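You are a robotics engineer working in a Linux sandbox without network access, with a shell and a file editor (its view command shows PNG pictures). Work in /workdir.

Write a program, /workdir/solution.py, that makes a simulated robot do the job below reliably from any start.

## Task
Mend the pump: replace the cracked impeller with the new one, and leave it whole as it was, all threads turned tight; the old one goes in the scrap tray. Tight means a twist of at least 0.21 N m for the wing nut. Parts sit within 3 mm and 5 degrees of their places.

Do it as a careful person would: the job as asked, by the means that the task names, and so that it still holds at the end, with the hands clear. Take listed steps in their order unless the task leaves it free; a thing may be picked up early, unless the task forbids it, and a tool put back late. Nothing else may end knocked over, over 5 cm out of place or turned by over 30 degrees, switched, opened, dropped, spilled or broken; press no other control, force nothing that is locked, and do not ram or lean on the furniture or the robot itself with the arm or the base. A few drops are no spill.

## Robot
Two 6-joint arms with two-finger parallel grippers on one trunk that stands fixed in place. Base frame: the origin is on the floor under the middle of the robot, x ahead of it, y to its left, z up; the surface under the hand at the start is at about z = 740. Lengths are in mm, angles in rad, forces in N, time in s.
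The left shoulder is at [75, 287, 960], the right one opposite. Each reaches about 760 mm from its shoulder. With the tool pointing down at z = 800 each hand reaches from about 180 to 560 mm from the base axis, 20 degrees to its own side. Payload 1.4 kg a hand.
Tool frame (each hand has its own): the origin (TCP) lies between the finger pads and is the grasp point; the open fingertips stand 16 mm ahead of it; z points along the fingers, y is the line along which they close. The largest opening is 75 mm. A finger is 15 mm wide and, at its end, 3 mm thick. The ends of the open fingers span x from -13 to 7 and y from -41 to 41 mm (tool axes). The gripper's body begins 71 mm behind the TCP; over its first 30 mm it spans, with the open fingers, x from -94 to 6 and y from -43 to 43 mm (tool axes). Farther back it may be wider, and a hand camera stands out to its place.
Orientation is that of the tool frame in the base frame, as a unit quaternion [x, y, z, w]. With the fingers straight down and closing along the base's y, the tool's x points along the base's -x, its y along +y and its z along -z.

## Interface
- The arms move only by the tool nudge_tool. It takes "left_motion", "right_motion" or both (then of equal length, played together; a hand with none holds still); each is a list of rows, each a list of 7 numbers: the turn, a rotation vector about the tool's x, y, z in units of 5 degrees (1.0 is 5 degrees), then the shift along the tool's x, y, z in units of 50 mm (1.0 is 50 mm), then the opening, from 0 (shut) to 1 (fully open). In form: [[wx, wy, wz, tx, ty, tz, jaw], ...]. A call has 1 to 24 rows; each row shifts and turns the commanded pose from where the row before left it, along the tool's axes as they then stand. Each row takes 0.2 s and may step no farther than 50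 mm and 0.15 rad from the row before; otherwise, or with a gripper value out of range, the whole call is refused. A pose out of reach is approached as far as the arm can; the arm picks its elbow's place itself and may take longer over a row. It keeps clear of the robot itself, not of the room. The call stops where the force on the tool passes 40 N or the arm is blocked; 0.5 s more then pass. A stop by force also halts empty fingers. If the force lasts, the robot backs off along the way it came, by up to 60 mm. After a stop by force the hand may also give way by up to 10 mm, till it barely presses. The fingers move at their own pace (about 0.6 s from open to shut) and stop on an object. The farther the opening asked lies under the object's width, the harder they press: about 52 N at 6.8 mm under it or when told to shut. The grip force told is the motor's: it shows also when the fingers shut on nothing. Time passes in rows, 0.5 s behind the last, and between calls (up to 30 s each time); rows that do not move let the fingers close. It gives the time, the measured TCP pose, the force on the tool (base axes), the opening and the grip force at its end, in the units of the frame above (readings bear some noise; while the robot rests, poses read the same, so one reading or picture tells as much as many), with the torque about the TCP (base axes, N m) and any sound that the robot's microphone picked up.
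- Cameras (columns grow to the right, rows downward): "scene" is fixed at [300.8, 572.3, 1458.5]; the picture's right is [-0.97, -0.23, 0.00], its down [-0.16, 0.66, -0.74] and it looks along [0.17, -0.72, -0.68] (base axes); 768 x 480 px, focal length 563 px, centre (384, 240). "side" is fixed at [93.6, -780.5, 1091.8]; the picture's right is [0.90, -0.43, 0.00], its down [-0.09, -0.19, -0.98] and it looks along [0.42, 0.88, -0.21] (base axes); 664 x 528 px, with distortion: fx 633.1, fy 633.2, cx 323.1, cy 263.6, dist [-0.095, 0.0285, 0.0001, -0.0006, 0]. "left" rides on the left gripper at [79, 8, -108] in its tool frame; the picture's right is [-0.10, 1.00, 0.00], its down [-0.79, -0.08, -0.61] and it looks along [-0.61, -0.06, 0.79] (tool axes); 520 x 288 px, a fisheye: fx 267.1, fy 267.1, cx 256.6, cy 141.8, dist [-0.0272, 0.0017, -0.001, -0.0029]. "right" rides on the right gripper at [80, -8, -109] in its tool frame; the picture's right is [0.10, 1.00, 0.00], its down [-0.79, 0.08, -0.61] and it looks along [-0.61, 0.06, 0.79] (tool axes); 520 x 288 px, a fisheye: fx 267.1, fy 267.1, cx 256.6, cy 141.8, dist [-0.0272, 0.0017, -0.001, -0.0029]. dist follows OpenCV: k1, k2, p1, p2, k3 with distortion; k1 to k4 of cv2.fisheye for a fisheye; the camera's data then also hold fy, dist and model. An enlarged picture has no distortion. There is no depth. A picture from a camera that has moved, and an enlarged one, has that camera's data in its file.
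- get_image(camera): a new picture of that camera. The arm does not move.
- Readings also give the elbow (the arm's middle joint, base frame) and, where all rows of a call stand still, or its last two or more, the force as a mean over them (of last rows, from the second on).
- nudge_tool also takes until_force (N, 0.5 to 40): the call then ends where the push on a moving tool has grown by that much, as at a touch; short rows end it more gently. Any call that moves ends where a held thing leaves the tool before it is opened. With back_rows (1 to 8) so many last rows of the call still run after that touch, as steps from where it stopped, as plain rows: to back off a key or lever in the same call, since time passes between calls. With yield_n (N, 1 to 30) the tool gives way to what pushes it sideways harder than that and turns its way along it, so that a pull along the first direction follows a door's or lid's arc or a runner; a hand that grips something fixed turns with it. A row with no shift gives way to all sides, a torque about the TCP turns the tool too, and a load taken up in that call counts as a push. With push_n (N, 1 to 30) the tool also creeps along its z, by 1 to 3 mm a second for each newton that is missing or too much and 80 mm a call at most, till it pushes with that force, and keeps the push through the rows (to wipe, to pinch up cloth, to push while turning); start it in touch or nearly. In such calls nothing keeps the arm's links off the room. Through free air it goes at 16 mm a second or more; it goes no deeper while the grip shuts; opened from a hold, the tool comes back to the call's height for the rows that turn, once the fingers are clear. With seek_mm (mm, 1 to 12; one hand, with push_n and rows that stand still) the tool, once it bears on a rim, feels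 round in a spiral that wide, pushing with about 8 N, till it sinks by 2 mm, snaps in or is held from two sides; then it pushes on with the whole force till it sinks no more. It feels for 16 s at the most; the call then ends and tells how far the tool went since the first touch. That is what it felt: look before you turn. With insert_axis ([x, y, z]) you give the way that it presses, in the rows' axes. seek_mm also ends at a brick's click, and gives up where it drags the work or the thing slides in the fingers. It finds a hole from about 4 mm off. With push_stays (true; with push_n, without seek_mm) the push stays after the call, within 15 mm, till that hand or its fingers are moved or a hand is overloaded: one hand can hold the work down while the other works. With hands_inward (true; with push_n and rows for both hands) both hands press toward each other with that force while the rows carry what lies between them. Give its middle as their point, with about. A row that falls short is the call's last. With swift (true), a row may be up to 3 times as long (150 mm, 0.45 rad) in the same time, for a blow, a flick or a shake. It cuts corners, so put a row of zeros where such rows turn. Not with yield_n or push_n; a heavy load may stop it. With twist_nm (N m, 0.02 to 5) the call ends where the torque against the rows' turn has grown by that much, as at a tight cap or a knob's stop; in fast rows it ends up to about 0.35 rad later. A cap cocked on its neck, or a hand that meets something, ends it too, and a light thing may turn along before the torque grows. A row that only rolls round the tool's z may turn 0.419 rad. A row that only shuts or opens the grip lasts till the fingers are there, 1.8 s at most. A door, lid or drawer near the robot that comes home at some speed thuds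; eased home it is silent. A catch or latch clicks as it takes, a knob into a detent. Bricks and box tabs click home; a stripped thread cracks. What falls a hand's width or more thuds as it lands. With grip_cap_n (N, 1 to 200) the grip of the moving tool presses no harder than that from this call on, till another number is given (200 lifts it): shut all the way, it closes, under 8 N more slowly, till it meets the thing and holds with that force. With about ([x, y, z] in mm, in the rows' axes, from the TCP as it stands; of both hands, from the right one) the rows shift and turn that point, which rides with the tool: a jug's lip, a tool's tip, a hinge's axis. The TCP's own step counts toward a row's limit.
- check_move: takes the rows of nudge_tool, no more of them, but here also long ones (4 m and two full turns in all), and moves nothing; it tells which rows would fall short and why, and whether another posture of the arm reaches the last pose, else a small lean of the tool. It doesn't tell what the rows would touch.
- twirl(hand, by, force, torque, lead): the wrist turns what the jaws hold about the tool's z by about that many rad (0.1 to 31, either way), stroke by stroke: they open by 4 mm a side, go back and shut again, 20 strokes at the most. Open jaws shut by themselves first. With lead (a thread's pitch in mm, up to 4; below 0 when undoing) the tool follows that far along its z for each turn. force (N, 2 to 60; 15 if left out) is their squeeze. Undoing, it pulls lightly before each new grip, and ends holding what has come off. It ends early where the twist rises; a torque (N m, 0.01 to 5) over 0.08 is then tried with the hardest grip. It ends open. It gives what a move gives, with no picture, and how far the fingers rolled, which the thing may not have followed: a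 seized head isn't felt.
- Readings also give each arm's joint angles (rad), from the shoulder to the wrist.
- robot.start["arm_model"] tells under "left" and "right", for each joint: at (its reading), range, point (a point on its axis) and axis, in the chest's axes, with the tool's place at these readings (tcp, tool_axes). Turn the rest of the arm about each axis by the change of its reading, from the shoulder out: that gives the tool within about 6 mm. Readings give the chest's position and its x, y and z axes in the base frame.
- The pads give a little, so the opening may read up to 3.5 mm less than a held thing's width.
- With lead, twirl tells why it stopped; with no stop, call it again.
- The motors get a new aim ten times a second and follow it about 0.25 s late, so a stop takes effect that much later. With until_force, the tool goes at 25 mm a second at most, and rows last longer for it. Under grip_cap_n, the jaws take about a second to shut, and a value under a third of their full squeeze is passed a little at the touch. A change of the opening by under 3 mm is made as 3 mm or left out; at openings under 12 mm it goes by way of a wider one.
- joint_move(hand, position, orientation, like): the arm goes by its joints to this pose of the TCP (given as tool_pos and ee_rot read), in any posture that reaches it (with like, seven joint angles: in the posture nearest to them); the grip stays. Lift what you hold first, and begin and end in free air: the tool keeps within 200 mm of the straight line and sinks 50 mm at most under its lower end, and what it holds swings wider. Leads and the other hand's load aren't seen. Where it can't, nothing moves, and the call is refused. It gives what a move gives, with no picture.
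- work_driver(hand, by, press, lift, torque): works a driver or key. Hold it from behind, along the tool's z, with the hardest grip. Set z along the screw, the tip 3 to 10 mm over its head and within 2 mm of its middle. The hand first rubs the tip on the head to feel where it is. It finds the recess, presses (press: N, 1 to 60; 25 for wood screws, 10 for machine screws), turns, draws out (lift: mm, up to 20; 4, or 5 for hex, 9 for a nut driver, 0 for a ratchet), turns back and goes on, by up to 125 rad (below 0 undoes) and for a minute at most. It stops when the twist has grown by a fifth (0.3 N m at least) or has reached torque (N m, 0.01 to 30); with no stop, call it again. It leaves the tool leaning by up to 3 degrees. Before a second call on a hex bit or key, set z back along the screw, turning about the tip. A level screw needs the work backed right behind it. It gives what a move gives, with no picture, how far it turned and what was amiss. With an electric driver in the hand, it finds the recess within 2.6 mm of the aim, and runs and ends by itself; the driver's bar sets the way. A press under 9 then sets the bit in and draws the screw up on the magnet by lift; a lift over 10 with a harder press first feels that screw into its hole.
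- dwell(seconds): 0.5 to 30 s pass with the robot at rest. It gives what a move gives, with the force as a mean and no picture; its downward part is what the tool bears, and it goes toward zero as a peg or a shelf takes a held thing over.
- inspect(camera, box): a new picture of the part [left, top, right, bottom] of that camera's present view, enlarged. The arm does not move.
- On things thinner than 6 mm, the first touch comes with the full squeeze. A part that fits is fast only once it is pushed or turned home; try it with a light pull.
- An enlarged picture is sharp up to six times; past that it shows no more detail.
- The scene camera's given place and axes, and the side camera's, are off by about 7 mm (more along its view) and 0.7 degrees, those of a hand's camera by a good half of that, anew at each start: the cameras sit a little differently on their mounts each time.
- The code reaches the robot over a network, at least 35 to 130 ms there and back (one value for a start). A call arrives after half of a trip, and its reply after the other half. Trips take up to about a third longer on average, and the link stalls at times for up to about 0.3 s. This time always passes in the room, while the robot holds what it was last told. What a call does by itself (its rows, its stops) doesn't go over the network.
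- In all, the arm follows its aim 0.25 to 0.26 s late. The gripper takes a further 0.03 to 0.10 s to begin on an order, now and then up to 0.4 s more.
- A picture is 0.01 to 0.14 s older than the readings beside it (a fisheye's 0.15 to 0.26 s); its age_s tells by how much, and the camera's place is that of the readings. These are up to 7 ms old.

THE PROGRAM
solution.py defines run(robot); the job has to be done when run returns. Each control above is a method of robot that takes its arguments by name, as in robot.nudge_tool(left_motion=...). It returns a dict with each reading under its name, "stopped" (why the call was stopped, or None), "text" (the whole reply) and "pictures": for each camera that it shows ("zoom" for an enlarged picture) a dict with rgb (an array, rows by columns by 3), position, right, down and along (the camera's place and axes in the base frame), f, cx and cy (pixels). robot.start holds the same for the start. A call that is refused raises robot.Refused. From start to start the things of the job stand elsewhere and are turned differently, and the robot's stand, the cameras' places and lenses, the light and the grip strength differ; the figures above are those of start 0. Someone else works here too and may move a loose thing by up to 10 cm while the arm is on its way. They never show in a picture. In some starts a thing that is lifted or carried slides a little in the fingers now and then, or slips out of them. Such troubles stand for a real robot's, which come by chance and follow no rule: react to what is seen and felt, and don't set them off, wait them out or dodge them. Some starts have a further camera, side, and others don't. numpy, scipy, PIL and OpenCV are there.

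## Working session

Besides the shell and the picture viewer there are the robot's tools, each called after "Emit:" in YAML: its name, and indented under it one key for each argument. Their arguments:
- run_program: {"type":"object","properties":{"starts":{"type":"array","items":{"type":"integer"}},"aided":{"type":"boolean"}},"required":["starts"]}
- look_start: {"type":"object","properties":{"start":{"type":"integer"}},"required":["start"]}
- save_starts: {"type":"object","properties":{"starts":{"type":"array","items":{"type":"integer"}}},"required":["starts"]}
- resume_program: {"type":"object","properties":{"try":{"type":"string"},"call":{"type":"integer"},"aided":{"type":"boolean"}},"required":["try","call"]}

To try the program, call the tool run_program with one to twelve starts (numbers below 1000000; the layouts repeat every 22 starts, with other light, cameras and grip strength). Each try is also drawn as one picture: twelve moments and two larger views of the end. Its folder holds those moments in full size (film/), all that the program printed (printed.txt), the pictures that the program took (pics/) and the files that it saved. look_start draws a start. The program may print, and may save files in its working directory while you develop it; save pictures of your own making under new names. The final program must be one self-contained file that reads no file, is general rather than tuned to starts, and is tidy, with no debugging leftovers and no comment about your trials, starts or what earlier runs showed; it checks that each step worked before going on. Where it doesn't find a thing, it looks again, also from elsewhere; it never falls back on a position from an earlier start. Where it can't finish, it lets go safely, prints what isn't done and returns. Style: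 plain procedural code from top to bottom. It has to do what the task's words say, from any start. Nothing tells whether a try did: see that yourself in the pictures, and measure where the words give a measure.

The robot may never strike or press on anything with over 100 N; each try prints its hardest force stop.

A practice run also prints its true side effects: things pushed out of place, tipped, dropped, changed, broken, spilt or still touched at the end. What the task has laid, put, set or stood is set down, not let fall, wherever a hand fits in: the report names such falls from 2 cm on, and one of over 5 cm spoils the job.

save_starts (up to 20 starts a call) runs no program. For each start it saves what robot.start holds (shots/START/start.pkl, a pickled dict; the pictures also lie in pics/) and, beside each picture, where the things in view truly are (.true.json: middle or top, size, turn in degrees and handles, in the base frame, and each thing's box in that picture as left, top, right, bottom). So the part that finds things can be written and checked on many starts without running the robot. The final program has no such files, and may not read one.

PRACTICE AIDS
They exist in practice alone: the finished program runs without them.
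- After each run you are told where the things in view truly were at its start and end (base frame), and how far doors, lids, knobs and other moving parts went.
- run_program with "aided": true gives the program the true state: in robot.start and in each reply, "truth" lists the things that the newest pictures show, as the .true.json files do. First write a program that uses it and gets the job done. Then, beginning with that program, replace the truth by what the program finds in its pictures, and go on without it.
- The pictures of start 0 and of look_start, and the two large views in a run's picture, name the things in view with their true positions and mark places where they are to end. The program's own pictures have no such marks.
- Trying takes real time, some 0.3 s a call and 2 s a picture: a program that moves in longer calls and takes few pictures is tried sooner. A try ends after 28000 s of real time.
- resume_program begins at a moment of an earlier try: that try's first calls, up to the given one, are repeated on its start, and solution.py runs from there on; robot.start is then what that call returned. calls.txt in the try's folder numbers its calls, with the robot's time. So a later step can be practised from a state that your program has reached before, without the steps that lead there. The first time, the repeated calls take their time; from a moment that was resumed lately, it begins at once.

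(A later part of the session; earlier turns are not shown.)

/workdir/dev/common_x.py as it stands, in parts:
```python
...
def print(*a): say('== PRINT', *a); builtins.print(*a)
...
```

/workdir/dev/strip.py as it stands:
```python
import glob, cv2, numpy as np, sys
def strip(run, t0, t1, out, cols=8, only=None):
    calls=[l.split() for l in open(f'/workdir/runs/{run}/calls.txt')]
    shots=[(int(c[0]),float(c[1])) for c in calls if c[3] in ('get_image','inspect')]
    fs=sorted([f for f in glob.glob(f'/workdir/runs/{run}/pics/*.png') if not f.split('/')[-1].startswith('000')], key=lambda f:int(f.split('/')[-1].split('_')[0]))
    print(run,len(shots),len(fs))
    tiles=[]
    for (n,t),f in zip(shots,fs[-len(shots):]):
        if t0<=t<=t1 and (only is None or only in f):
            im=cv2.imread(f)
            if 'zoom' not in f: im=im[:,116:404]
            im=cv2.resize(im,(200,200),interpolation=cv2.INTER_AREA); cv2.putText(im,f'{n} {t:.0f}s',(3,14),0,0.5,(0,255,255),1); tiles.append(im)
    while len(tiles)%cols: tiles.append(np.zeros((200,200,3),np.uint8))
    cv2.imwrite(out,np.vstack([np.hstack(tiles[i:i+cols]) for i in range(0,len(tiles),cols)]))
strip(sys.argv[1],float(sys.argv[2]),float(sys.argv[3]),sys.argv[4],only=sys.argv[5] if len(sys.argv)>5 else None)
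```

Emit:
run_program:
  starts: [400,401,402,403,404,405,406,407,408,409,410,411]

```text
start 400: the program ran to its end; ended at 1083 s after 766 calls; force stops 0; side effects: none; picture: runs/066_start400/film.png
truly, at the start (base frame, mm): new impeller middle [376.0, 54.0, 774.0], turned 112.0 degrees; pump cover middle [405.0, -100.0, 843.0], turned -90.0 degrees; wing nut middle [405.0, -42.0, 846.0], turned -90.0 degrees; wing nut middle [405.0, -158.0, 846.0], turned -90.0 degrees; scrap tray top [475.0, -330.0, 756.0], turned -90.0 degrees; pump body middle [405.0, -100.0, 801.0], turned -90.0 degrees; pump work board middle [405.0, -100.0, 750.0], turned -90.0 degrees; scrap tray middle [475.0, -330.0, 764.0], turned -90.0 degrees
truly, at the end (base frame, mm): new impeller middle [405.0, -100.0, 824.0], turned 90.0 degrees; pump cover middle [404.0, -100.0, 843.0], turned -90.0 degrees; wing nut middle [405.0, -42.0, 846.0], turned -63.0 degrees; wing nut middle [405.0, -158.0, 847.0], turned 108.0 degrees; cracked impeller middle [474.0, -329.0, 778.0], turned -90.0 degrees; scrap tray top [475.0, -330.0, 756.0], turned -90.0 degrees; scrap tray middle [475.0, -330.0, 764.0], turned -90.0 degrees; pump body middle [405.0, -100.0, 801.0], turned -90.0 degrees; pump work board middle [405.0, -100.0, 750.0], turned -90.0 degrees
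Mishap: the cover is not where it was.

start 401: the program ran to its end; ended at 1109 s after 781 calls; force stops 0; side effects: none; picture: runs/066_start401/film.png
truly, at the start (base frame, mm): new impeller middle [385.0, 151.0, 774.0], turned 132.0 degrees; pump cover middle [405.0, -50.0, 843.0], turned -90.0 degrees; wing nut middle [405.0, 8.0, 846.0], turned -90.0 degrees; wing nut middle [405.0, -108.0, 846.0], turned -90.0 degrees; scrap tray top [475.0, -280.0, 756.0], turned -90.0 degrees; pump body middle [405.0, -50.0, 801.0], turned -90.0 degrees; pump work board middle [405.0, -50.0, 750.0], turned -90.0 degrees; scrap tray middle [475.0, -280.0, 764.0], turned -90.0 degrees
truly, at the end (base frame, mm): new impeller middle [405.0, -50.0, 824.0], turned 150.0 degrees; pump cover middle [405.0, -50.0, 843.0], turned -90.0 degrees; wing nut middle [405.0, 8.0, 846.0], turned -103.0 degrees; wing nut middle [405.0, -108.0, 847.0], turned 110.0 degrees; cracked impeller middle [475.0, -279.0, 778.0], turned -90.0 degrees; scrap tray top [475.0, -280.0, 756.0], turned -90.0 degrees; scrap tray middle [475.0, -280.0, 764.0], turned -90.0 degrees; pump body middle [405.0, -50.0, 801.0], turned -90.0 degrees; pump work board middle [405.0, -50.0, 750.0], turned -90.0 degrees

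start 402: the program ran to its end; ended at 1120 s after 750 calls; force stops 0; side effects: none; picture: runs/066_start402/film.png
truly, at the start (base frame, mm): new impeller middle [416.0, 107.0, 774.0], turned 175.0 degrees; pump cover middle [405.0, -50.0, 843.0], turned -90.0 degrees; wing nut middle [405.0, 8.0, 846.0], turned -90.0 degrees; wing nut middle [405.0, -108.0, 846.0], turned -90.0 degrees; scrap tray top [475.0, -280.0, 756.0], turned -90.0 degrees; scrap tray middle [475.0, -280.0, 764.0], turned -90.0 degrees; pump body middle [405.0, -50.0, 801.0], turned -90.0 degrees; pump work board middle [405.0, -50.0, 750.0], turned -90.0 degrees; pump leaflet middle [691.0, -99.0, 873.0], turned -87.0 degrees
truly, at the end (base frame, mm): new impeller middle [405.0, -50.0, 824.0], turned 150.0 degrees; pump cover middle [405.0, -50.0, 843.0], turned -90.0 degrees; wing nut middle [405.0, 8.0, 846.0], turned -1.0 degrees; wing nut middle [405.0, -108.0, 847.0], turned 91.0 degrees; cracked impeller middle [476.0, -279.0, 778.0], turned -90.0 degrees; scrap tray top [475.0, -280.0, 756.0], turned -90.0 degrees; scrap tray middle [475.0, -280.0, 764.0], turned -90.0 degrees; pump body middle [405.0, -50.0, 801.0], turned -90.0 degrees; pump work board middle [405.0, -50.0, 750.0], turned -90.0 degrees
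Mishap: the new impeller is not where it was.

start 403: the program ran to its end; ended at 1102 s after 761 calls; force stops 0; side effects: none; picture: runs/066_start403/film.png
truly, at the start (base frame, mm): new impeller middle [447.0, 199.0, 774.0], turned -63.0 degrees; pump cover middle [405.0, -50.0, 843.0], turned -90.0 degrees; wing nut middle [405.0, 8.0, 846.0], turned -90.0 degrees; wing nut middle [405.0, -108.0, 846.0], turned -90.0 degrees; scrap tray top [475.0, -280.0, 756.0], turned -90.0 degrees; pump body middle [405.0, -50.0, 801.0], turned -90.0 degrees; pump work board middle [405.0, -50.0, 750.0], turned -90.0 degrees; scrap tray middle [475.0, -280.0, 764.0], turned -90.0 degrees
truly, at the end (base frame, mm): new impeller middle [405.0, -50.0, 824.0], turned -89.0 degrees; pump cover middle [405.0, -50.0, 843.0], turned -90.0 degrees; wing nut middle [405.0, 8.0, 846.0], turned -85.0 degrees; wing nut middle [405.0, -108.0, 847.0], turned -69.0 degrees; cracked impeller middle [475.0, -279.0, 778.0], turned -90.0 degrees; scrap tray top [475.0, -280.0, 756.0], turned -90.0 degrees; scrap tray middle [475.0, -280.0, 764.0], turned -90.0 degrees; pump body middle [405.0, -50.0, 801.0], turned -90.0 degrees; pump work board middle [405.0, -50.0, 750.0], turned -90.0 degrees

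start 404: the program ran to its end; ended at 1241 s after 815 calls; force stops 0; side effects: none; picture: runs/066_start404/film.png
truly, at the start (base frame, mm): new impeller middle [361.0, 237.0, 774.0], turned -141.0 degrees; pump cover middle [405.0, 50.0, 843.0], turned -90.0 degrees; wing nut middle [405.0, 108.0, 846.0], turned -90.0 degrees; wing nut middle [405.0, -8.0, 846.0], turned -90.0 degrees; scrap tray top [475.0, -180.0, 756.0], turned -90.0 degrees; pump body middle [405.0, 50.0, 801.0], turned -90.0 degrees; pump work board middle [405.0, 50.0, 750.0], turned -90.0 degrees; scrap tray middle [475.0, -180.0, 764.0], turned -90.0 degrees
truly, at the end (base frame, mm): new impeller middle [405.0, 50.0, 824.0], turned -150.0 degrees; pump cover middle [405.0, 50.0, 843.0], turned -90.0 degrees; wing nut middle [405.0, 108.0, 846.0], turned 16.0 degrees; wing nut middle [405.0, -8.0, 846.0], turned 60.0 degrees; cracked impeller middle [475.0, -180.0, 778.0], turned -90.0 degrees; scrap tray top [475.0, -180.0, 756.0], turned -90.0 degrees; scrap tray middle [475.0, -180.0, 764.0], turned -90.0 degrees; pump body middle [405.0, 50.0, 801.0], turned -90.0 degrees; pump work board middle [405.0, 50.0, 750.0], turned -90.0 degrees
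Mishap: the fingers did not close on the old impeller.

start 405: the program ran to its end; ended at 1098 s after 758 calls; force stops 0; side effects: none; picture: runs/066_start405/film.png
truly, at the start (base frame, mm): new impeller middle [482.0, 141.0, 774.0], turned -108.0 degrees; pump cover middle [455.0, 0.0, 843.0], turned -90.0 degrees; wing nut middle [455.0, 58.0, 846.0], turned -90.0 degrees; wing nut middle [455.0, -58.0, 846.0], turned -90.0 degrees; scrap tray top [525.0, -230.0, 756.0], turned -90.0 degrees; pump body middle [455.0, 0.0, 801.0], turned -90.0 degrees; pump work board middle [455.0, 0.0, 750.0], turned -90.0 degrees; scrap tray middle [525.0, -230.0, 764.0], turned -90.0 degrees
truly, at the end (base frame, mm): new impeller middle [455.0, 0.0, 824.0], turned -90.0 degrees; pump cover middle [455.0, 0.0, 843.0], turned -90.0 degrees; wing nut middle [455.0, 58.0, 846.0], turned -1.0 degrees; wing nut middle [455.0, -58.0, 847.0], turned -73.0 degrees; cracked impeller middle [525.0, -229.0, 778.0], turned -90.0 degrees; scrap tray top [525.0, -230.0, 756.0], turned -90.0 degrees; scrap tray middle [525.0, -230.0, 764.0], turned -90.0 degrees

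start 406: the program ran to its end; ended at 1073 s after 755 calls; force stops 0; side effects: none; picture: runs/066_start406/film.png
truly, at the start (base frame, mm): new impeller middle [376.0, 70.0, 774.0], turned 35.0 degrees; pump cover middle [405.0, -100.0, 843.0], turned -90.0 degrees; wing nut middle [405.0, -42.0, 846.0], turned -90.0 degrees; wing nut middle [405.0, -158.0, 846.0], turned -90.0 degrees; scrap tray top [475.0, -330.0, 756.0], turned -90.0 degrees; pump body middle [405.0, -100.0, 801.0], turned -90.0 degrees; scrap tray middle [475.0, -330.0, 764.0], turned -90.0 degrees; pump work board middle [405.0, -100.0, 750.0], turned -90.0 degrees; pump leaflet middle [705.0, -137.0, 873.0], turned -86.0 degrees
truly, at the end (base frame, mm): new impeller middle [405.0, -100.0, 824.0], turned 30.0 degrees; pump cover middle [405.0, -101.0, 843.0], turned -90.0 degrees; wing nut middle [405.0, -42.0, 846.0], turned -64.0 degrees; wing nut middle [405.0, -158.0, 847.0], turned 107.0 degrees; cracked impeller middle [475.0, -330.0, 778.0], turned -90.0 degrees; scrap tray top [475.0, -330.0, 756.0], turned -90.0 degrees; scrap tray middle [475.0, -330.0, 764.0], turned -90.0 degrees; pump body middle [405.0, -100.0, 801.0], turned -90.0 degrees; pump work board middle [405.0, -100.0, 750.0], turned -90.0 degrees

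start 407: the program ran to its end; ended at 1169 s after 796 calls; force stops 0; side effects: none; picture: runs/066_start407/film.png
truly, at the start (base frame, mm): new impeller middle [398.0, 177.0, 774.0], turned -143.0 degrees; pump cover middle [455.0, 0.0, 843.0], turned -90.0 degrees; wing nut middle [455.0, 58.0, 846.0], turned -90.0 degrees; wing nut middle [455.0, -58.0, 846.0], turned -90.0 degrees; scrap tray top [525.0, -230.0, 756.0], turned -90.0 degrees; pump body middle [455.0, 0.0, 801.0], turned -90.0 degrees; pump work board middle [455.0, 0.0, 750.0], turned -90.0 degrees; scrap tray middle [525.0, -230.0, 764.0], turned -90.0 degrees
truly, at the end (base frame, mm): new impeller middle [455.0, 0.0, 824.0], turned -150.0 degrees; pump cover middle [455.0, 0.0, 843.0], turned -90.0 degrees; wing nut middle [455.0, 58.0, 846.0], turned -3.0 degrees; wing nut middle [455.0, -58.0, 847.0], turned -48.0 degrees; cracked impeller middle [525.0, -230.0, 778.0], turned -90.0 degrees; scrap tray top [525.0, -230.0, 756.0], turned -90.0 degrees; scrap tray middle [525.0, -230.0, 764.0], turned -90.0 degrees
Mishap: the right nut is not where it was.

start 408: the program ran to its end; ended at 1073 s after 754 calls; force stops 0; side effects: none; picture: runs/066_start408/film.png
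truly, at the start (base frame, mm): new impeller middle [436.0, 183.0, 774.0], turned -125.0 degrees; pump cover middle [455.0, -50.0, 843.0], turned -90.0 degrees; wing nut middle [455.0, 8.0, 846.0], turned -90.0 degrees; wing nut middle [455.0, -108.0, 846.0], turned -90.0 degrees; scrap tray top [525.0, -280.0, 756.0], turned -90.0 degrees; pump body middle [455.0, -50.0, 801.0], turned -90.0 degrees; pump work board middle [455.0, -50.0, 750.0], turned -90.0 degrees; scrap tray middle [525.0, -280.0, 764.0], turned -90.0 degrees
truly, at the end (base frame, mm): new impeller middle [455.0, -50.0, 824.0], turned -150.0 degrees; pump cover middle [455.0, -50.0, 843.0], turned -90.0 degrees; wing nut middle [455.0, 8.0, 846.0], turned -105.0 degrees; wing nut middle [455.0, -108.0, 847.0], turned -75.0 degrees; cracked impeller middle [526.0, -280.0, 778.0], turned -90.0 degrees; scrap tray top [525.0, -280.0, 756.0], turned -90.0 degrees; scrap tray middle [525.0, -280.0, 764.0], turned -90.0 degrees; pump body middle [455.0, -50.0, 801.0], turned -90.0 degrees; pump work board middle [455.0, -50.0, 750.0], turned -90.0 degrees

start 409: the program ran to its end; ended at 1071 s after 758 calls; force stops 0; side effects: none; picture: runs/066_start409/film.png
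truly, at the start (base frame, mm): new impeller middle [381.0, 194.0, 774.0], turned 148.0 degrees; pump cover middle [405.0, 50.0, 843.0], turned -90.0 degrees; wing nut middle [405.0, 108.0, 846.0], turned -90.0 degrees; wing nut middle [405.0, -8.0, 846.0], turned -90.0 degrees; scrap tray top [475.0, -180.0, 756.0], turned -90.0 degrees; pump body middle [405.0, 50.0, 801.0], turned -90.0 degrees; pump work board middle [405.0, 50.0, 750.0], turned -90.0 degrees; scrap tray middle [475.0, -180.0, 764.0], turned -90.0 degrees
truly, at the end (base frame, mm): new impeller middle [405.0, 50.0, 824.0], turned 150.0 degrees; pump cover middle [405.0, 50.0, 843.0], turned -90.0 degrees; wing nut middle [405.0, 108.0, 846.0], turned -3.0 degrees; wing nut middle [405.0, -8.0, 847.0], turned -52.0 degrees; cracked impeller middle [474.0, -180.0, 778.0], turned -90.0 degrees; scrap tray top [475.0, -180.0, 756.0], turned -90.0 degrees; scrap tray middle [475.0, -180.0, 764.0], turned -90.0 degrees; pump body middle [405.0, 50.0, 801.0], turned -90.0 degrees; pump work board middle [405.0, 50.0, 750.0], turned -90.0 degrees

start 410: the program ran to its end; ended at 1099 s after 773 calls; force stops 0; side effects: none; picture: runs/066_start410/film.png
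truly, at the start (base frame, mm): new impeller middle [491.0, 291.0, 774.0], turned -116.0 degrees; pump cover middle [505.0, 100.0, 843.0], turned -90.0 degrees; wing nut middle [505.0, 158.0, 846.0], turned -90.0 degrees; wing nut middle [505.0, 42.0, 846.0], turned -90.0 degrees; scrap tray top [575.0, -130.0, 756.0], turned -90.0 degrees; pump body middle [505.0, 100.0, 801.0], turned -90.0 degrees; pump work board middle [505.0, 100.0, 750.0], turned -90.0 degrees; scrap tray middle [575.0, -130.0, 764.0], turned -90.0 degrees
truly, at the end (base frame, mm): new impeller middle [506.0, 99.0, 824.0], turned -150.0 degrees; pump cover middle [505.0, 99.0, 843.0], turned -90.0 degrees; wing nut middle [505.0, 157.0, 846.0], turned 10.0 degrees; wing nut middle [506.0, 41.0, 847.0], turned 36.0 degrees; cracked impeller middle [576.0, -131.0, 778.0], turned -91.0 degrees; scrap tray top [575.0, -130.0, 756.0], turned -90.0 degrees; pump body middle [505.0, 99.0, 801.0], turned -90.0 degrees; scrap tray middle [575.0, -130.0, 764.0], turned -90.0 degrees; pump work board middle [505.0, 100.0, 750.0], turned -90.0 degrees

start 411: the program ran to its end; ended at 1070 s after 771 calls; force stops 0; side effects: none; picture: runs/066_start411/film.png
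truly, at the start (base frame, mm): new impeller middle [419.0, 34.0, 774.0], turned 81.0 degrees; pump cover middle [455.0, -100.0, 843.0], turned -90.0 degrees; wing nut middle [455.0, -42.0, 846.0], turned -90.0 degrees; wing nut middle [455.0, -158.0, 846.0], turned -90.0 degrees; scrap tray top [525.0, -330.0, 756.0], turned -90.0 degrees; pump body middle [455.0, -100.0, 801.0], turned -90.0 degrees; pump work board middle [455.0, -100.0, 750.0], turned -90.0 degrees; scrap tray middle [525.0, -330.0, 764.0], turned -90.0 degrees
truly, at the end (base frame, mm): new impeller middle [455.0, -100.0, 824.0], turned 90.0 degrees; pump cover middle [455.0, -100.0, 843.0], turned -90.0 degrees; wing nut middle [455.0, -42.0, 846.0], turned -103.0 degrees; wing nut middle [455.0, -158.0, 847.0], turned -71.0 degrees; cracked impeller middle [523.0, -331.0, 778.0], turned -90.0 degrees; scrap tray top [525.0, -330.0, 756.0], turned -90.0 degrees; scrap tray middle [525.0, -330.0, 764.0], turned -90.0 degrees; pump body middle [455.0, -100.0, 801.0], turned -90.0 degrees; pump work board middle [455.0, -100.0, 750.0], turned -90.0 degrees
```

View /workdir/runs/066_start404/film.png

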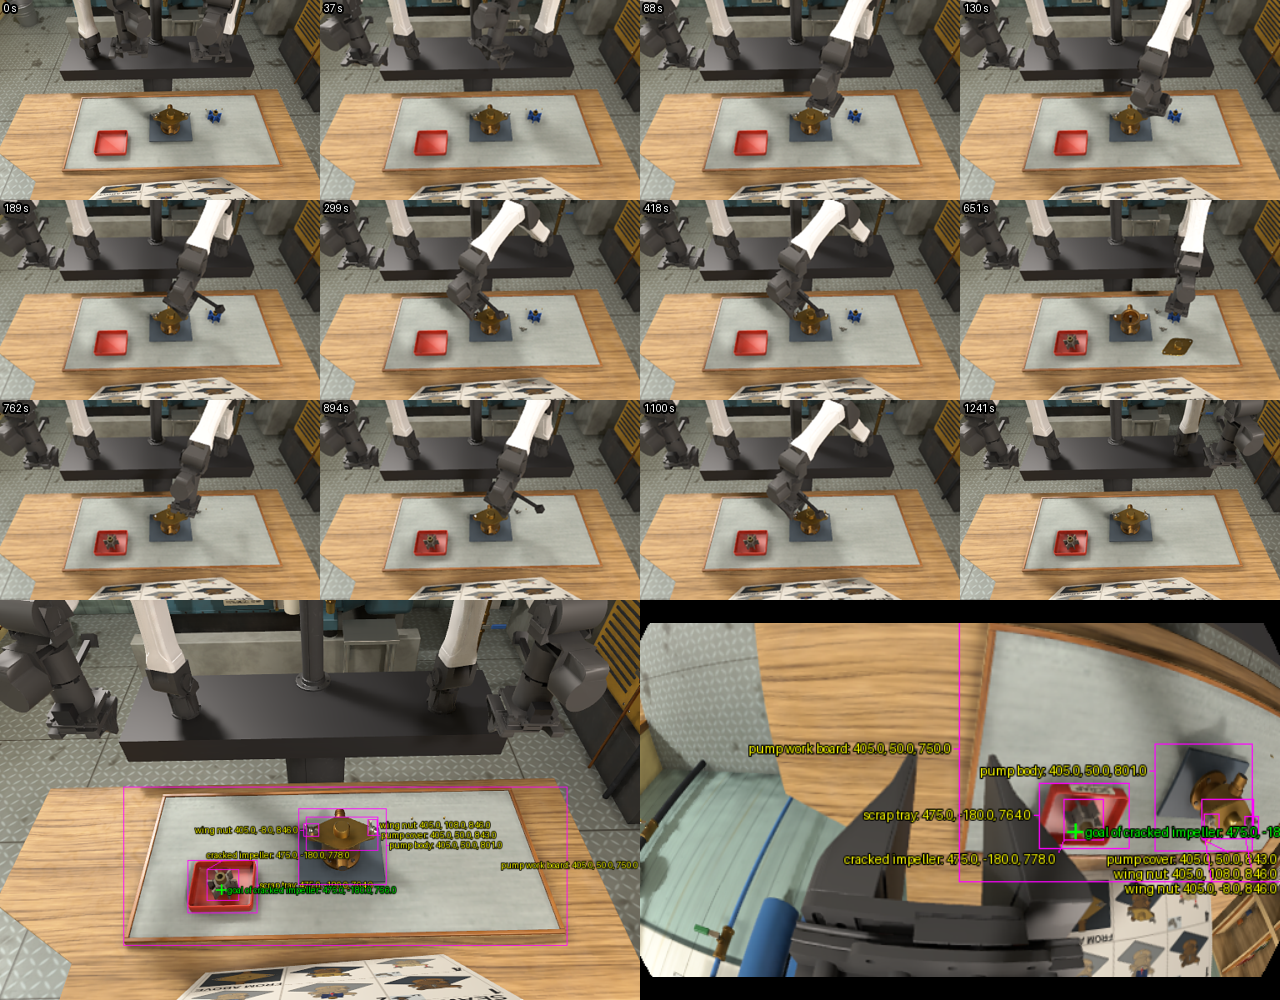

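```bash
cd /workdir && for s in 400 402 404 407; do echo $s; cat runs/066_start$s/printed.txt; done; python3 - <<'EOF'
import cv2, glob, numpy as np
im = cv2.imread('/workdir/runs/066_start404/film.png'); print(im.shape)
tiles=[]
for s in range(400,412):
    fs=sorted(glob.glob(f'/workdir/runs/066_start{s}/pics/*zoom*.png'), key=lambda f:int(f.split('/')[-1].split('_')[0]))
    t=cv2.resize(cv2.imread(fs[-1]),(260,260),interpolation=cv2.INTER_AREA); cv2.putText(t,str(s),(3,16),0,0.6,(0,255,255),2); tiles.append(t)
cv2.imwrite('v/y.png',np.vstack([np.hstack(tiles[:6]),np.hstack(tiles[6:])]))
EOF
```

```text
400
Mishap: the cover is not where it was.
402
Mishap: the new impeller is not where it was.
404
Mishap: the fingers did not close on the old impeller.
407
Mishap: the right nut is not where it was.
(1000, 1280, 3)
```

View /workdir/v/y.png

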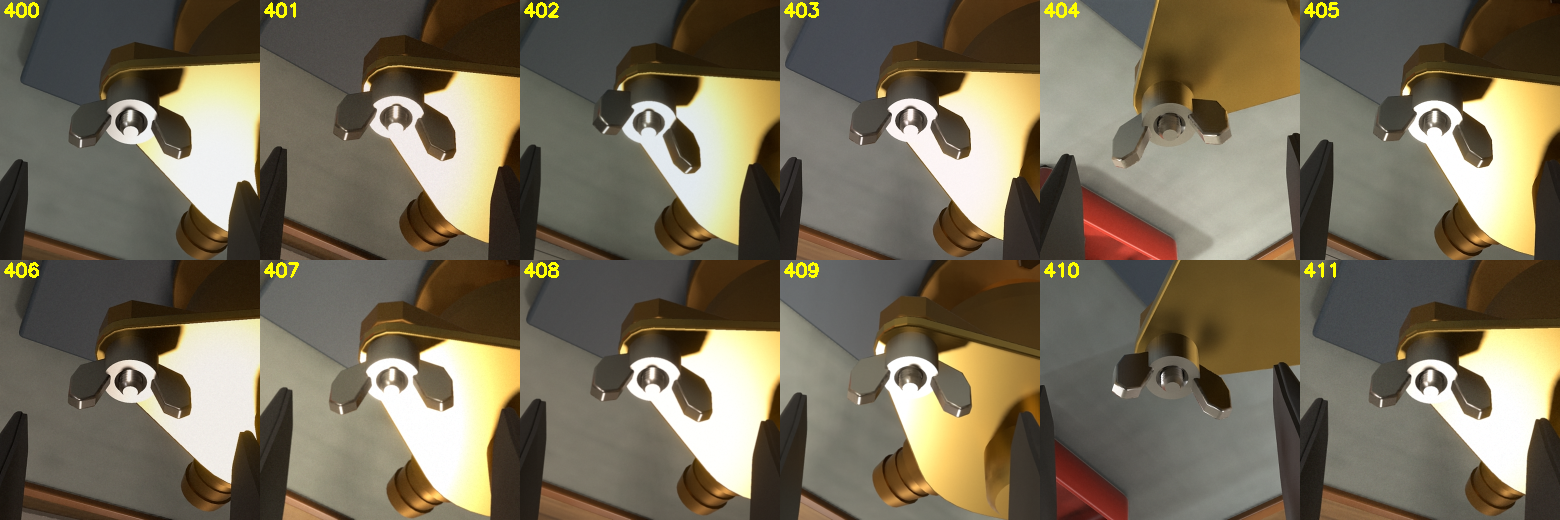

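Emit:
run_program:
  starts: [412,413,414,415,416,417,418,419,420,421]

```text
start 412: the program ran to its end; ended at 1061 s after 760 calls; force stops 0; side effects: none; picture: runs/067_start412/film.png
truly, at the start (base frame, mm): new impeller middle [407.0, 134.0, 774.0], turned 178.0 degrees; pump cover middle [405.0, -50.0, 843.0], turned -90.0 degrees; wing nut middle [405.0, 8.0, 846.0], turned -90.0 degrees; wing nut middle [405.0, -108.0, 846.0], turned -90.0 degrees; scrap tray top [475.0, -280.0, 756.0], turned -90.0 degrees; pump body middle [405.0, -50.0, 801.0], turned -90.0 degrees; scrap tray middle [475.0, -280.0, 764.0], turned -90.0 degrees; pump work board middle [405.0, -50.0, 750.0], turned -90.0 degrees
truly, at the end (base frame, mm): new impeller middle [405.0, -50.0, 824.0], turned 149.0 degrees; pump cover middle [405.0, -51.0, 843.0], turned -90.0 degrees; wing nut middle [405.0, 8.0, 846.0], turned -2.0 degrees; wing nut middle [405.0, -108.0, 847.0], turned 102.0 degrees; cracked impeller middle [473.0, -280.0, 778.0], turned -90.0 degrees; scrap tray top [475.0, -280.0, 756.0], turned -90.0 degrees; scrap tray middle [475.0, -280.0, 764.0], turned -90.0 degrees; pump body middle [405.0, -50.0, 801.0], turned -90.0 degrees; pump work board middle [405.0, -50.0, 750.0], turned -90.0 degrees

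start 413: the program ran to its end; ended at 1209 s after 837 calls; force stops 0; side effects: none; picture: runs/067_start413/film.png
truly, at the start (base frame, mm): new impeller middle [432.0, 250.0, 774.0], turned 43.0 degrees; pump cover middle [455.0, 0.0, 843.0], turned -90.0 degrees; wing nut middle [455.0, 58.0, 846.0], turned -90.0 degrees; wing nut middle [455.0, -58.0, 846.0], turned -90.0 degrees; scrap tray top [525.0, -230.0, 756.0], turned -90.0 degrees; pump body middle [455.0, 0.0, 801.0], turned -90.0 degrees; pump work board middle [455.0, 0.0, 750.0], turned -90.0 degrees; scrap tray middle [525.0, -230.0, 764.0], turned -90.0 degrees
truly, at the end (base frame, mm): new impeller middle [455.0, 0.0, 824.0], turned 30.0 degrees; pump cover middle [455.0, 0.0, 843.0], turned -90.0 degrees; wing nut middle [455.0, 58.0, 846.0], turned 14.0 degrees; wing nut middle [455.0, -58.0, 847.0], turned 108.0 degrees; cracked impeller middle [525.0, -230.0, 778.0], turned -90.0 degrees; scrap tray top [525.0, -230.0, 756.0], turned -90.0 degrees; scrap tray middle [525.0, -230.0, 764.0], turned -90.0 degrees
Mishap: the new impeller has not gone home.
Mishap: the fingers did not close on the new impeller.

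start 414: the program ran to its end; ended at 1062 s after 750 calls; force stops 0; side effects: none; picture: runs/067_start414/film.png
truly, at the start (base frame, mm): new impeller middle [511.0, 269.0, 774.0], turned 45.0 degrees; pump cover middle [455.0, 0.0, 843.0], turned -90.0 degrees; wing nut middle [455.0, 58.0, 846.0], turned -90.0 degrees; wing nut middle [455.0, -58.0, 846.0], turned -90.0 degrees; scrap tray top [525.0, -230.0, 756.0], turned -90.0 degrees; pump body middle [455.0, 0.0, 801.0], turned -90.0 degrees; pump work board middle [455.0, 0.0, 750.0], turned -90.0 degrees; scrap tray middle [525.0, -230.0, 764.0], turned -90.0 degrees
truly, at the end (base frame, mm): new impeller middle [455.0, 0.0, 824.0], turned 30.0 degrees; pump cover middle [455.0, 0.0, 843.0], turned -90.0 degrees; wing nut middle [455.0, 58.0, 846.0], turned -5.0 degrees; wing nut middle [455.0, -58.0, 847.0], turned -73.0 degrees; cracked impeller middle [524.0, -228.0, 778.0], turned -90.0 degrees; scrap tray top [525.0, -230.0, 756.0], turned -90.0 degrees; scrap tray middle [525.0, -230.0, 764.0], turned -90.0 degrees

start 415: the program ran to its end; ended at 1018 s after 702 calls; force stops 0; side effects: none; picture: runs/067_start415/film.png
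truly, at the start (base frame, mm): new impeller middle [410.0, 329.0, 774.0], turned 129.0 degrees; pump cover middle [405.0, 50.0, 843.0], turned -90.0 degrees; wing nut middle [405.0, 108.0, 846.0], turned -90.0 degrees; wing nut middle [405.0, -8.0, 846.0], turned -90.0 degrees; scrap tray top [475.0, -180.0, 756.0], turned -90.0 degrees; pump body middle [405.0, 50.0, 801.0], turned -90.0 degrees; pump work board middle [405.0, 50.0, 750.0], turned -90.0 degrees; scrap tray middle [475.0, -180.0, 764.0], turned -90.0 degrees
truly, at the end (base frame, mm): new impeller middle [405.0, 50.0, 824.0], turned 150.0 degrees; pump cover middle [405.0, 51.0, 843.0], turned -90.0 degrees; wing nut middle [405.0, 108.0, 846.0], turned -165.0 degrees; wing nut middle [405.0, -8.0, 847.0], turned -49.0 degrees; cracked impeller middle [474.0, -180.0, 778.0], turned -90.0 degrees; scrap tray top [475.0, -180.0, 756.0], turned -90.0 degrees; scrap tray middle [475.0, -180.0, 764.0], turned -90.0 degrees; pump body middle [405.0, 50.0, 801.0], turned -90.0 degrees; pump work board middle [405.0, 50.0, 750.0], turned -90.0 degrees

start 416: the program ran to its end; ended at 1105 s after 751 calls; force stops 0; side effects: none; picture: runs/067_start416/film.png
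truly, at the start (base frame, mm): new impeller middle [438.0, 171.0, 774.0], turned -41.0 degrees; pump cover middle [455.0, 0.0, 843.0], turned -90.0 degrees; wing nut middle [455.0, 58.0, 846.0], turned -90.0 degrees; wing nut middle [455.0, -58.0, 846.0], turned -90.0 degrees; scrap tray top [525.0, -230.0, 756.0], turned -90.0 degrees; pump body middle [455.0, 0.0, 801.0], turned -90.0 degrees; pump work board middle [455.0, 0.0, 750.0], turned -90.0 degrees; scrap tray middle [525.0, -230.0, 764.0], turned -90.0 degrees
truly, at the end (base frame, mm): new impeller middle [455.0, 0.0, 824.0], turned -90.0 degrees; pump cover middle [454.0, -1.0, 843.0], turned -90.0 degrees; wing nut middle [455.0, 58.0, 846.0], turned -6.0 degrees; wing nut middle [455.0, -58.0, 847.0], turned -65.0 degrees; cracked impeller middle [525.0, -230.0, 778.0], turned -91.0 degrees; scrap tray top [525.0, -230.0, 756.0], turned -90.0 degrees; scrap tray middle [525.0, -230.0, 764.0], turned -90.0 degrees
Mishap: the new impeller is not where it was.

start 417: the program ran to its end; ended at 1087 s after 759 calls; force stops 0; side effects: none; picture: runs/067_start417/film.png
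truly, at the start (base frame, mm): new impeller middle [398.0, 93.0, 774.0], turned -139.0 degrees; pump cover middle [455.0, -100.0, 843.0], turned -90.0 degrees; wing nut middle [455.0, -42.0, 846.0], turned -90.0 degrees; wing nut middle [455.0, -158.0, 846.0], turned -90.0 degrees; scrap tray top [525.0, -330.0, 756.0], turned -90.0 degrees; pump body middle [455.0, -100.0, 801.0], turned -90.0 degrees; pump work board middle [455.0, -100.0, 750.0], turned -90.0 degrees; scrap tray middle [525.0, -330.0, 764.0], turned -90.0 degrees
truly, at the end (base frame, mm): new impeller middle [455.0, -100.0, 824.0], turned -150.0 degrees; pump cover middle [455.0, -100.0, 843.0], turned -90.0 degrees; wing nut middle [455.0, -42.0, 846.0], turned -104.0 degrees; wing nut middle [455.0, -158.0, 847.0], turned 104.0 degrees; cracked impeller middle [527.0, -328.0, 778.0], turned -89.0 degrees; scrap tray top [525.0, -330.0, 756.0], turned -90.0 degrees; scrap tray middle [525.0, -330.0, 764.0], turned -90.0 degrees; pump body middle [455.0, -100.0, 801.0], turned -90.0 degrees; pump work board middle [455.0, -100.0, 750.0], turned -90.0 degrees

start 418: the program ran to its end; ended at 1063 s after 755 calls; force stops 0; side effects: none; picture: runs/067_start418/film.png
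truly, at the start (base frame, mm): new impeller middle [436.0, 197.0, 774.0], turned -101.0 degrees; pump cover middle [455.0, -50.0, 843.0], turned -90.0 degrees; wing nut middle [455.0, 8.0, 846.0], turned -90.0 degrees; wing nut middle [455.0, -108.0, 846.0], turned -90.0 degrees; scrap tray top [525.0, -280.0, 756.0], turned -90.0 degrees; pump body middle [455.0, -50.0, 801.0], turned -90.0 degrees; pump work board middle [455.0, -50.0, 750.0], turned -90.0 degrees; scrap tray middle [525.0, -280.0, 764.0], turned -90.0 degrees
truly, at the end (base frame, mm): new impeller middle [455.0, -50.0, 824.0], turned -90.0 degrees; pump cover middle [455.0, -50.0, 843.0], turned -90.0 degrees; wing nut middle [455.0, 8.0, 846.0], turned -103.0 degrees; wing nut middle [455.0, -108.0, 847.0], turned -70.0 degrees; cracked impeller middle [525.0, -278.0, 778.0], turned -90.0 degrees; scrap tray top [525.0, -280.0, 756.0], turned -90.0 degrees; scrap tray middle [525.0, -280.0, 764.0], turned -90.0 degrees; pump body middle [455.0, -50.0, 801.0], turned -90.0 degrees; pump work board middle [455.0, -50.0, 750.0], turned -90.0 degrees

start 419: the program ran to its end; ended at 1186 s after 832 calls; force stops 0; side effects: none; picture: runs/067_start419/film.png
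truly, at the start (base frame, mm): new impeller middle [388.0, 210.0, 774.0], turned -165.0 degrees; pump cover middle [405.0, 50.0, 843.0], turned -90.0 degrees; wing nut middle [405.0, 108.0, 846.0], turned -90.0 degrees; wing nut middle [405.0, -8.0, 846.0], turned -90.0 degrees; scrap tray top [475.0, -180.0, 756.0], turned -90.0 degrees; pump body middle [405.0, 50.0, 801.0], turned -90.0 degrees; scrap tray middle [475.0, -180.0, 764.0], turned -90.0 degrees; pump work board middle [405.0, 50.0, 750.0], turned -90.0 degrees
truly, at the end (base frame, mm): new impeller middle [405.0, 50.0, 824.0], turned -150.0 degrees; pump cover middle [406.0, 49.0, 843.0], turned -90.0 degrees; wing nut middle [405.0, 108.0, 846.0], turned 17.0 degrees; wing nut middle [405.0, -8.0, 847.0], turned -49.0 degrees; cracked impeller middle [474.0, -182.0, 778.0], turned -90.0 degrees; scrap tray top [475.0, -180.0, 756.0], turned -90.0 degrees; scrap tray middle [475.0, -180.0, 764.0], turned -90.0 degrees; pump body middle [405.0, 50.0, 801.0], turned -90.0 degrees; pump work board middle [405.0, 50.0, 750.0], turned -90.0 degrees
Mishap: the right nut is not where it was.

start 420: the program ran to its end; ended at 1061 s after 758 calls; force stops 0; side effects: none; picture: runs/067_start420/film.png
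truly, at the start (base frame, mm): new impeller middle [462.0, 127.0, 774.0], turned -135.0 degrees; pump cover middle [455.0, -100.0, 843.0], turned -90.0 degrees; wing nut middle [455.0, -42.0, 846.0], turned -90.0 degrees; wing nut middle [455.0, -158.0, 846.0], turned -90.0 degrees; scrap tray top [525.0, -330.0, 756.0], turned -90.0 degrees; pump body middle [455.0, -100.0, 801.0], turned -90.0 degrees; pump work board middle [455.0, -100.0, 750.0], turned -90.0 degrees; scrap tray middle [525.0, -330.0, 764.0], turned -90.0 degrees
truly, at the end (base frame, mm): new impeller middle [455.0, -100.0, 824.0], turned -150.0 degrees; pump cover middle [455.0, -100.0, 843.0], turned -90.0 degrees; wing nut middle [455.0, -42.0, 846.0], turned -99.0 degrees; wing nut middle [455.0, -158.0, 847.0], turned 108.0 degrees; cracked impeller middle [525.0, -329.0, 778.0], turned -90.0 degrees; scrap tray top [525.0, -330.0, 756.0], turned -90.0 degrees; scrap tray middle [525.0, -330.0, 764.0], turned -90.0 degrees; pump body middle [455.0, -100.0, 801.0], turned -90.0 degrees; pump work board middle [455.0, -100.0, 750.0], turned -90.0 degrees

start 421: the program ran to its end; ended at 1059 s after 747 calls; force stops 0; side effects: none; picture: runs/067_start421/film.png
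truly, at the start (base frame, mm): new impeller middle [359.0, 81.0, 774.0], turned 114.0 degrees; pump cover middle [405.0, -100.0, 843.0], turned -90.0 degrees; wing nut middle [405.0, -42.0, 846.0], turned -90.0 degrees; wing nut middle [405.0, -158.0, 846.0], turned -90.0 degrees; scrap tray top [475.0, -330.0, 756.0], turned -90.0 degrees; pump body middle [405.0, -100.0, 801.0], turned -90.0 degrees; pump work board middle [405.0, -100.0, 750.0], turned -90.0 degrees; scrap tray middle [475.0, -330.0, 764.0], turned -90.0 degrees; pump leaflet middle [692.0, -191.0, 873.0], turned -87.0 degrees
truly, at the end (base frame, mm): new impeller middle [405.0, -100.0, 824.0], turned 90.0 degrees; pump cover middle [405.0, -100.0, 843.0], turned -90.0 degrees; wing nut middle [405.0, -42.0, 846.0], turned -67.0 degrees; wing nut middle [405.0, -158.0, 847.0], turned -70.0 degrees; cracked impeller middle [475.0, -330.0, 778.0], turned -90.0 degrees; scrap tray top [475.0, -330.0, 756.0], turned -90.0 degrees; scrap tray middle [475.0, -330.0, 764.0], turned -90.0 degrees; pump body middle [405.0, -100.0, 801.0], turned -90.0 degrees; pump work board middle [405.0, -100.0, 750.0], turned -90.0 degrees
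```

```bash
cd /workdir && python3 - <<'EOF'
import cv2, glob, numpy as np
rows=[]
for r in ('066_start400','066_start402','066_start407','067_start416','067_start419'):
    fs=sorted(glob.glob(f'runs/{r}/film/*.png'))
    tiles=[]
    for f in fs[5:12]:
        im=cv2.imread(f); h,w=im.shape[:2]
        im=im[int(h*.33):int(h*.92), int(w*.15):int(w*.92)]
        im=cv2.resize(im,(280,140),interpolation=cv2.INTER_AREA); cv2.putText(im,r[-3:]+' '+f.split('_')[-1][:-4],(3,14),0,0.5,(0,255,255),1); tiles.append(im)
    rows.append(np.hstack(tiles))
cv2.imwrite('v/y.png',np.vstack(rows))
tiles=[]
for s in range(412,422):
    fs=sorted(glob.glob(f'/workdir/runs/067_start{s}/pics/*zoom*.png'), key=lambda f:int(f.split('/')[-1].split('_')[0]))
    t=cv2.resize(cv2.imread(fs[-1]),(260,260),interpolation=cv2.INTER_AREA); cv2.putText(t,str(s),(3,16),0,0.6,(0,255,255),2); tiles.append(t)
cv2.imwrite('v/z.png',np.vstack([np.hstack(tiles[:5]),np.hstack(tiles[5:])]))
EOF
python3 dev/strip.py 067_start413 490 760 v/x.png zoom; python3 dev/strip.py 066_start404 470 640 v/w.png zoom; cmp solution.py runs/067_start421/solution.py && cmp solution.py runs/066_start400/solution.py && echo same
```

```text
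067_start413 248 248
066_start404 237 237
same
```

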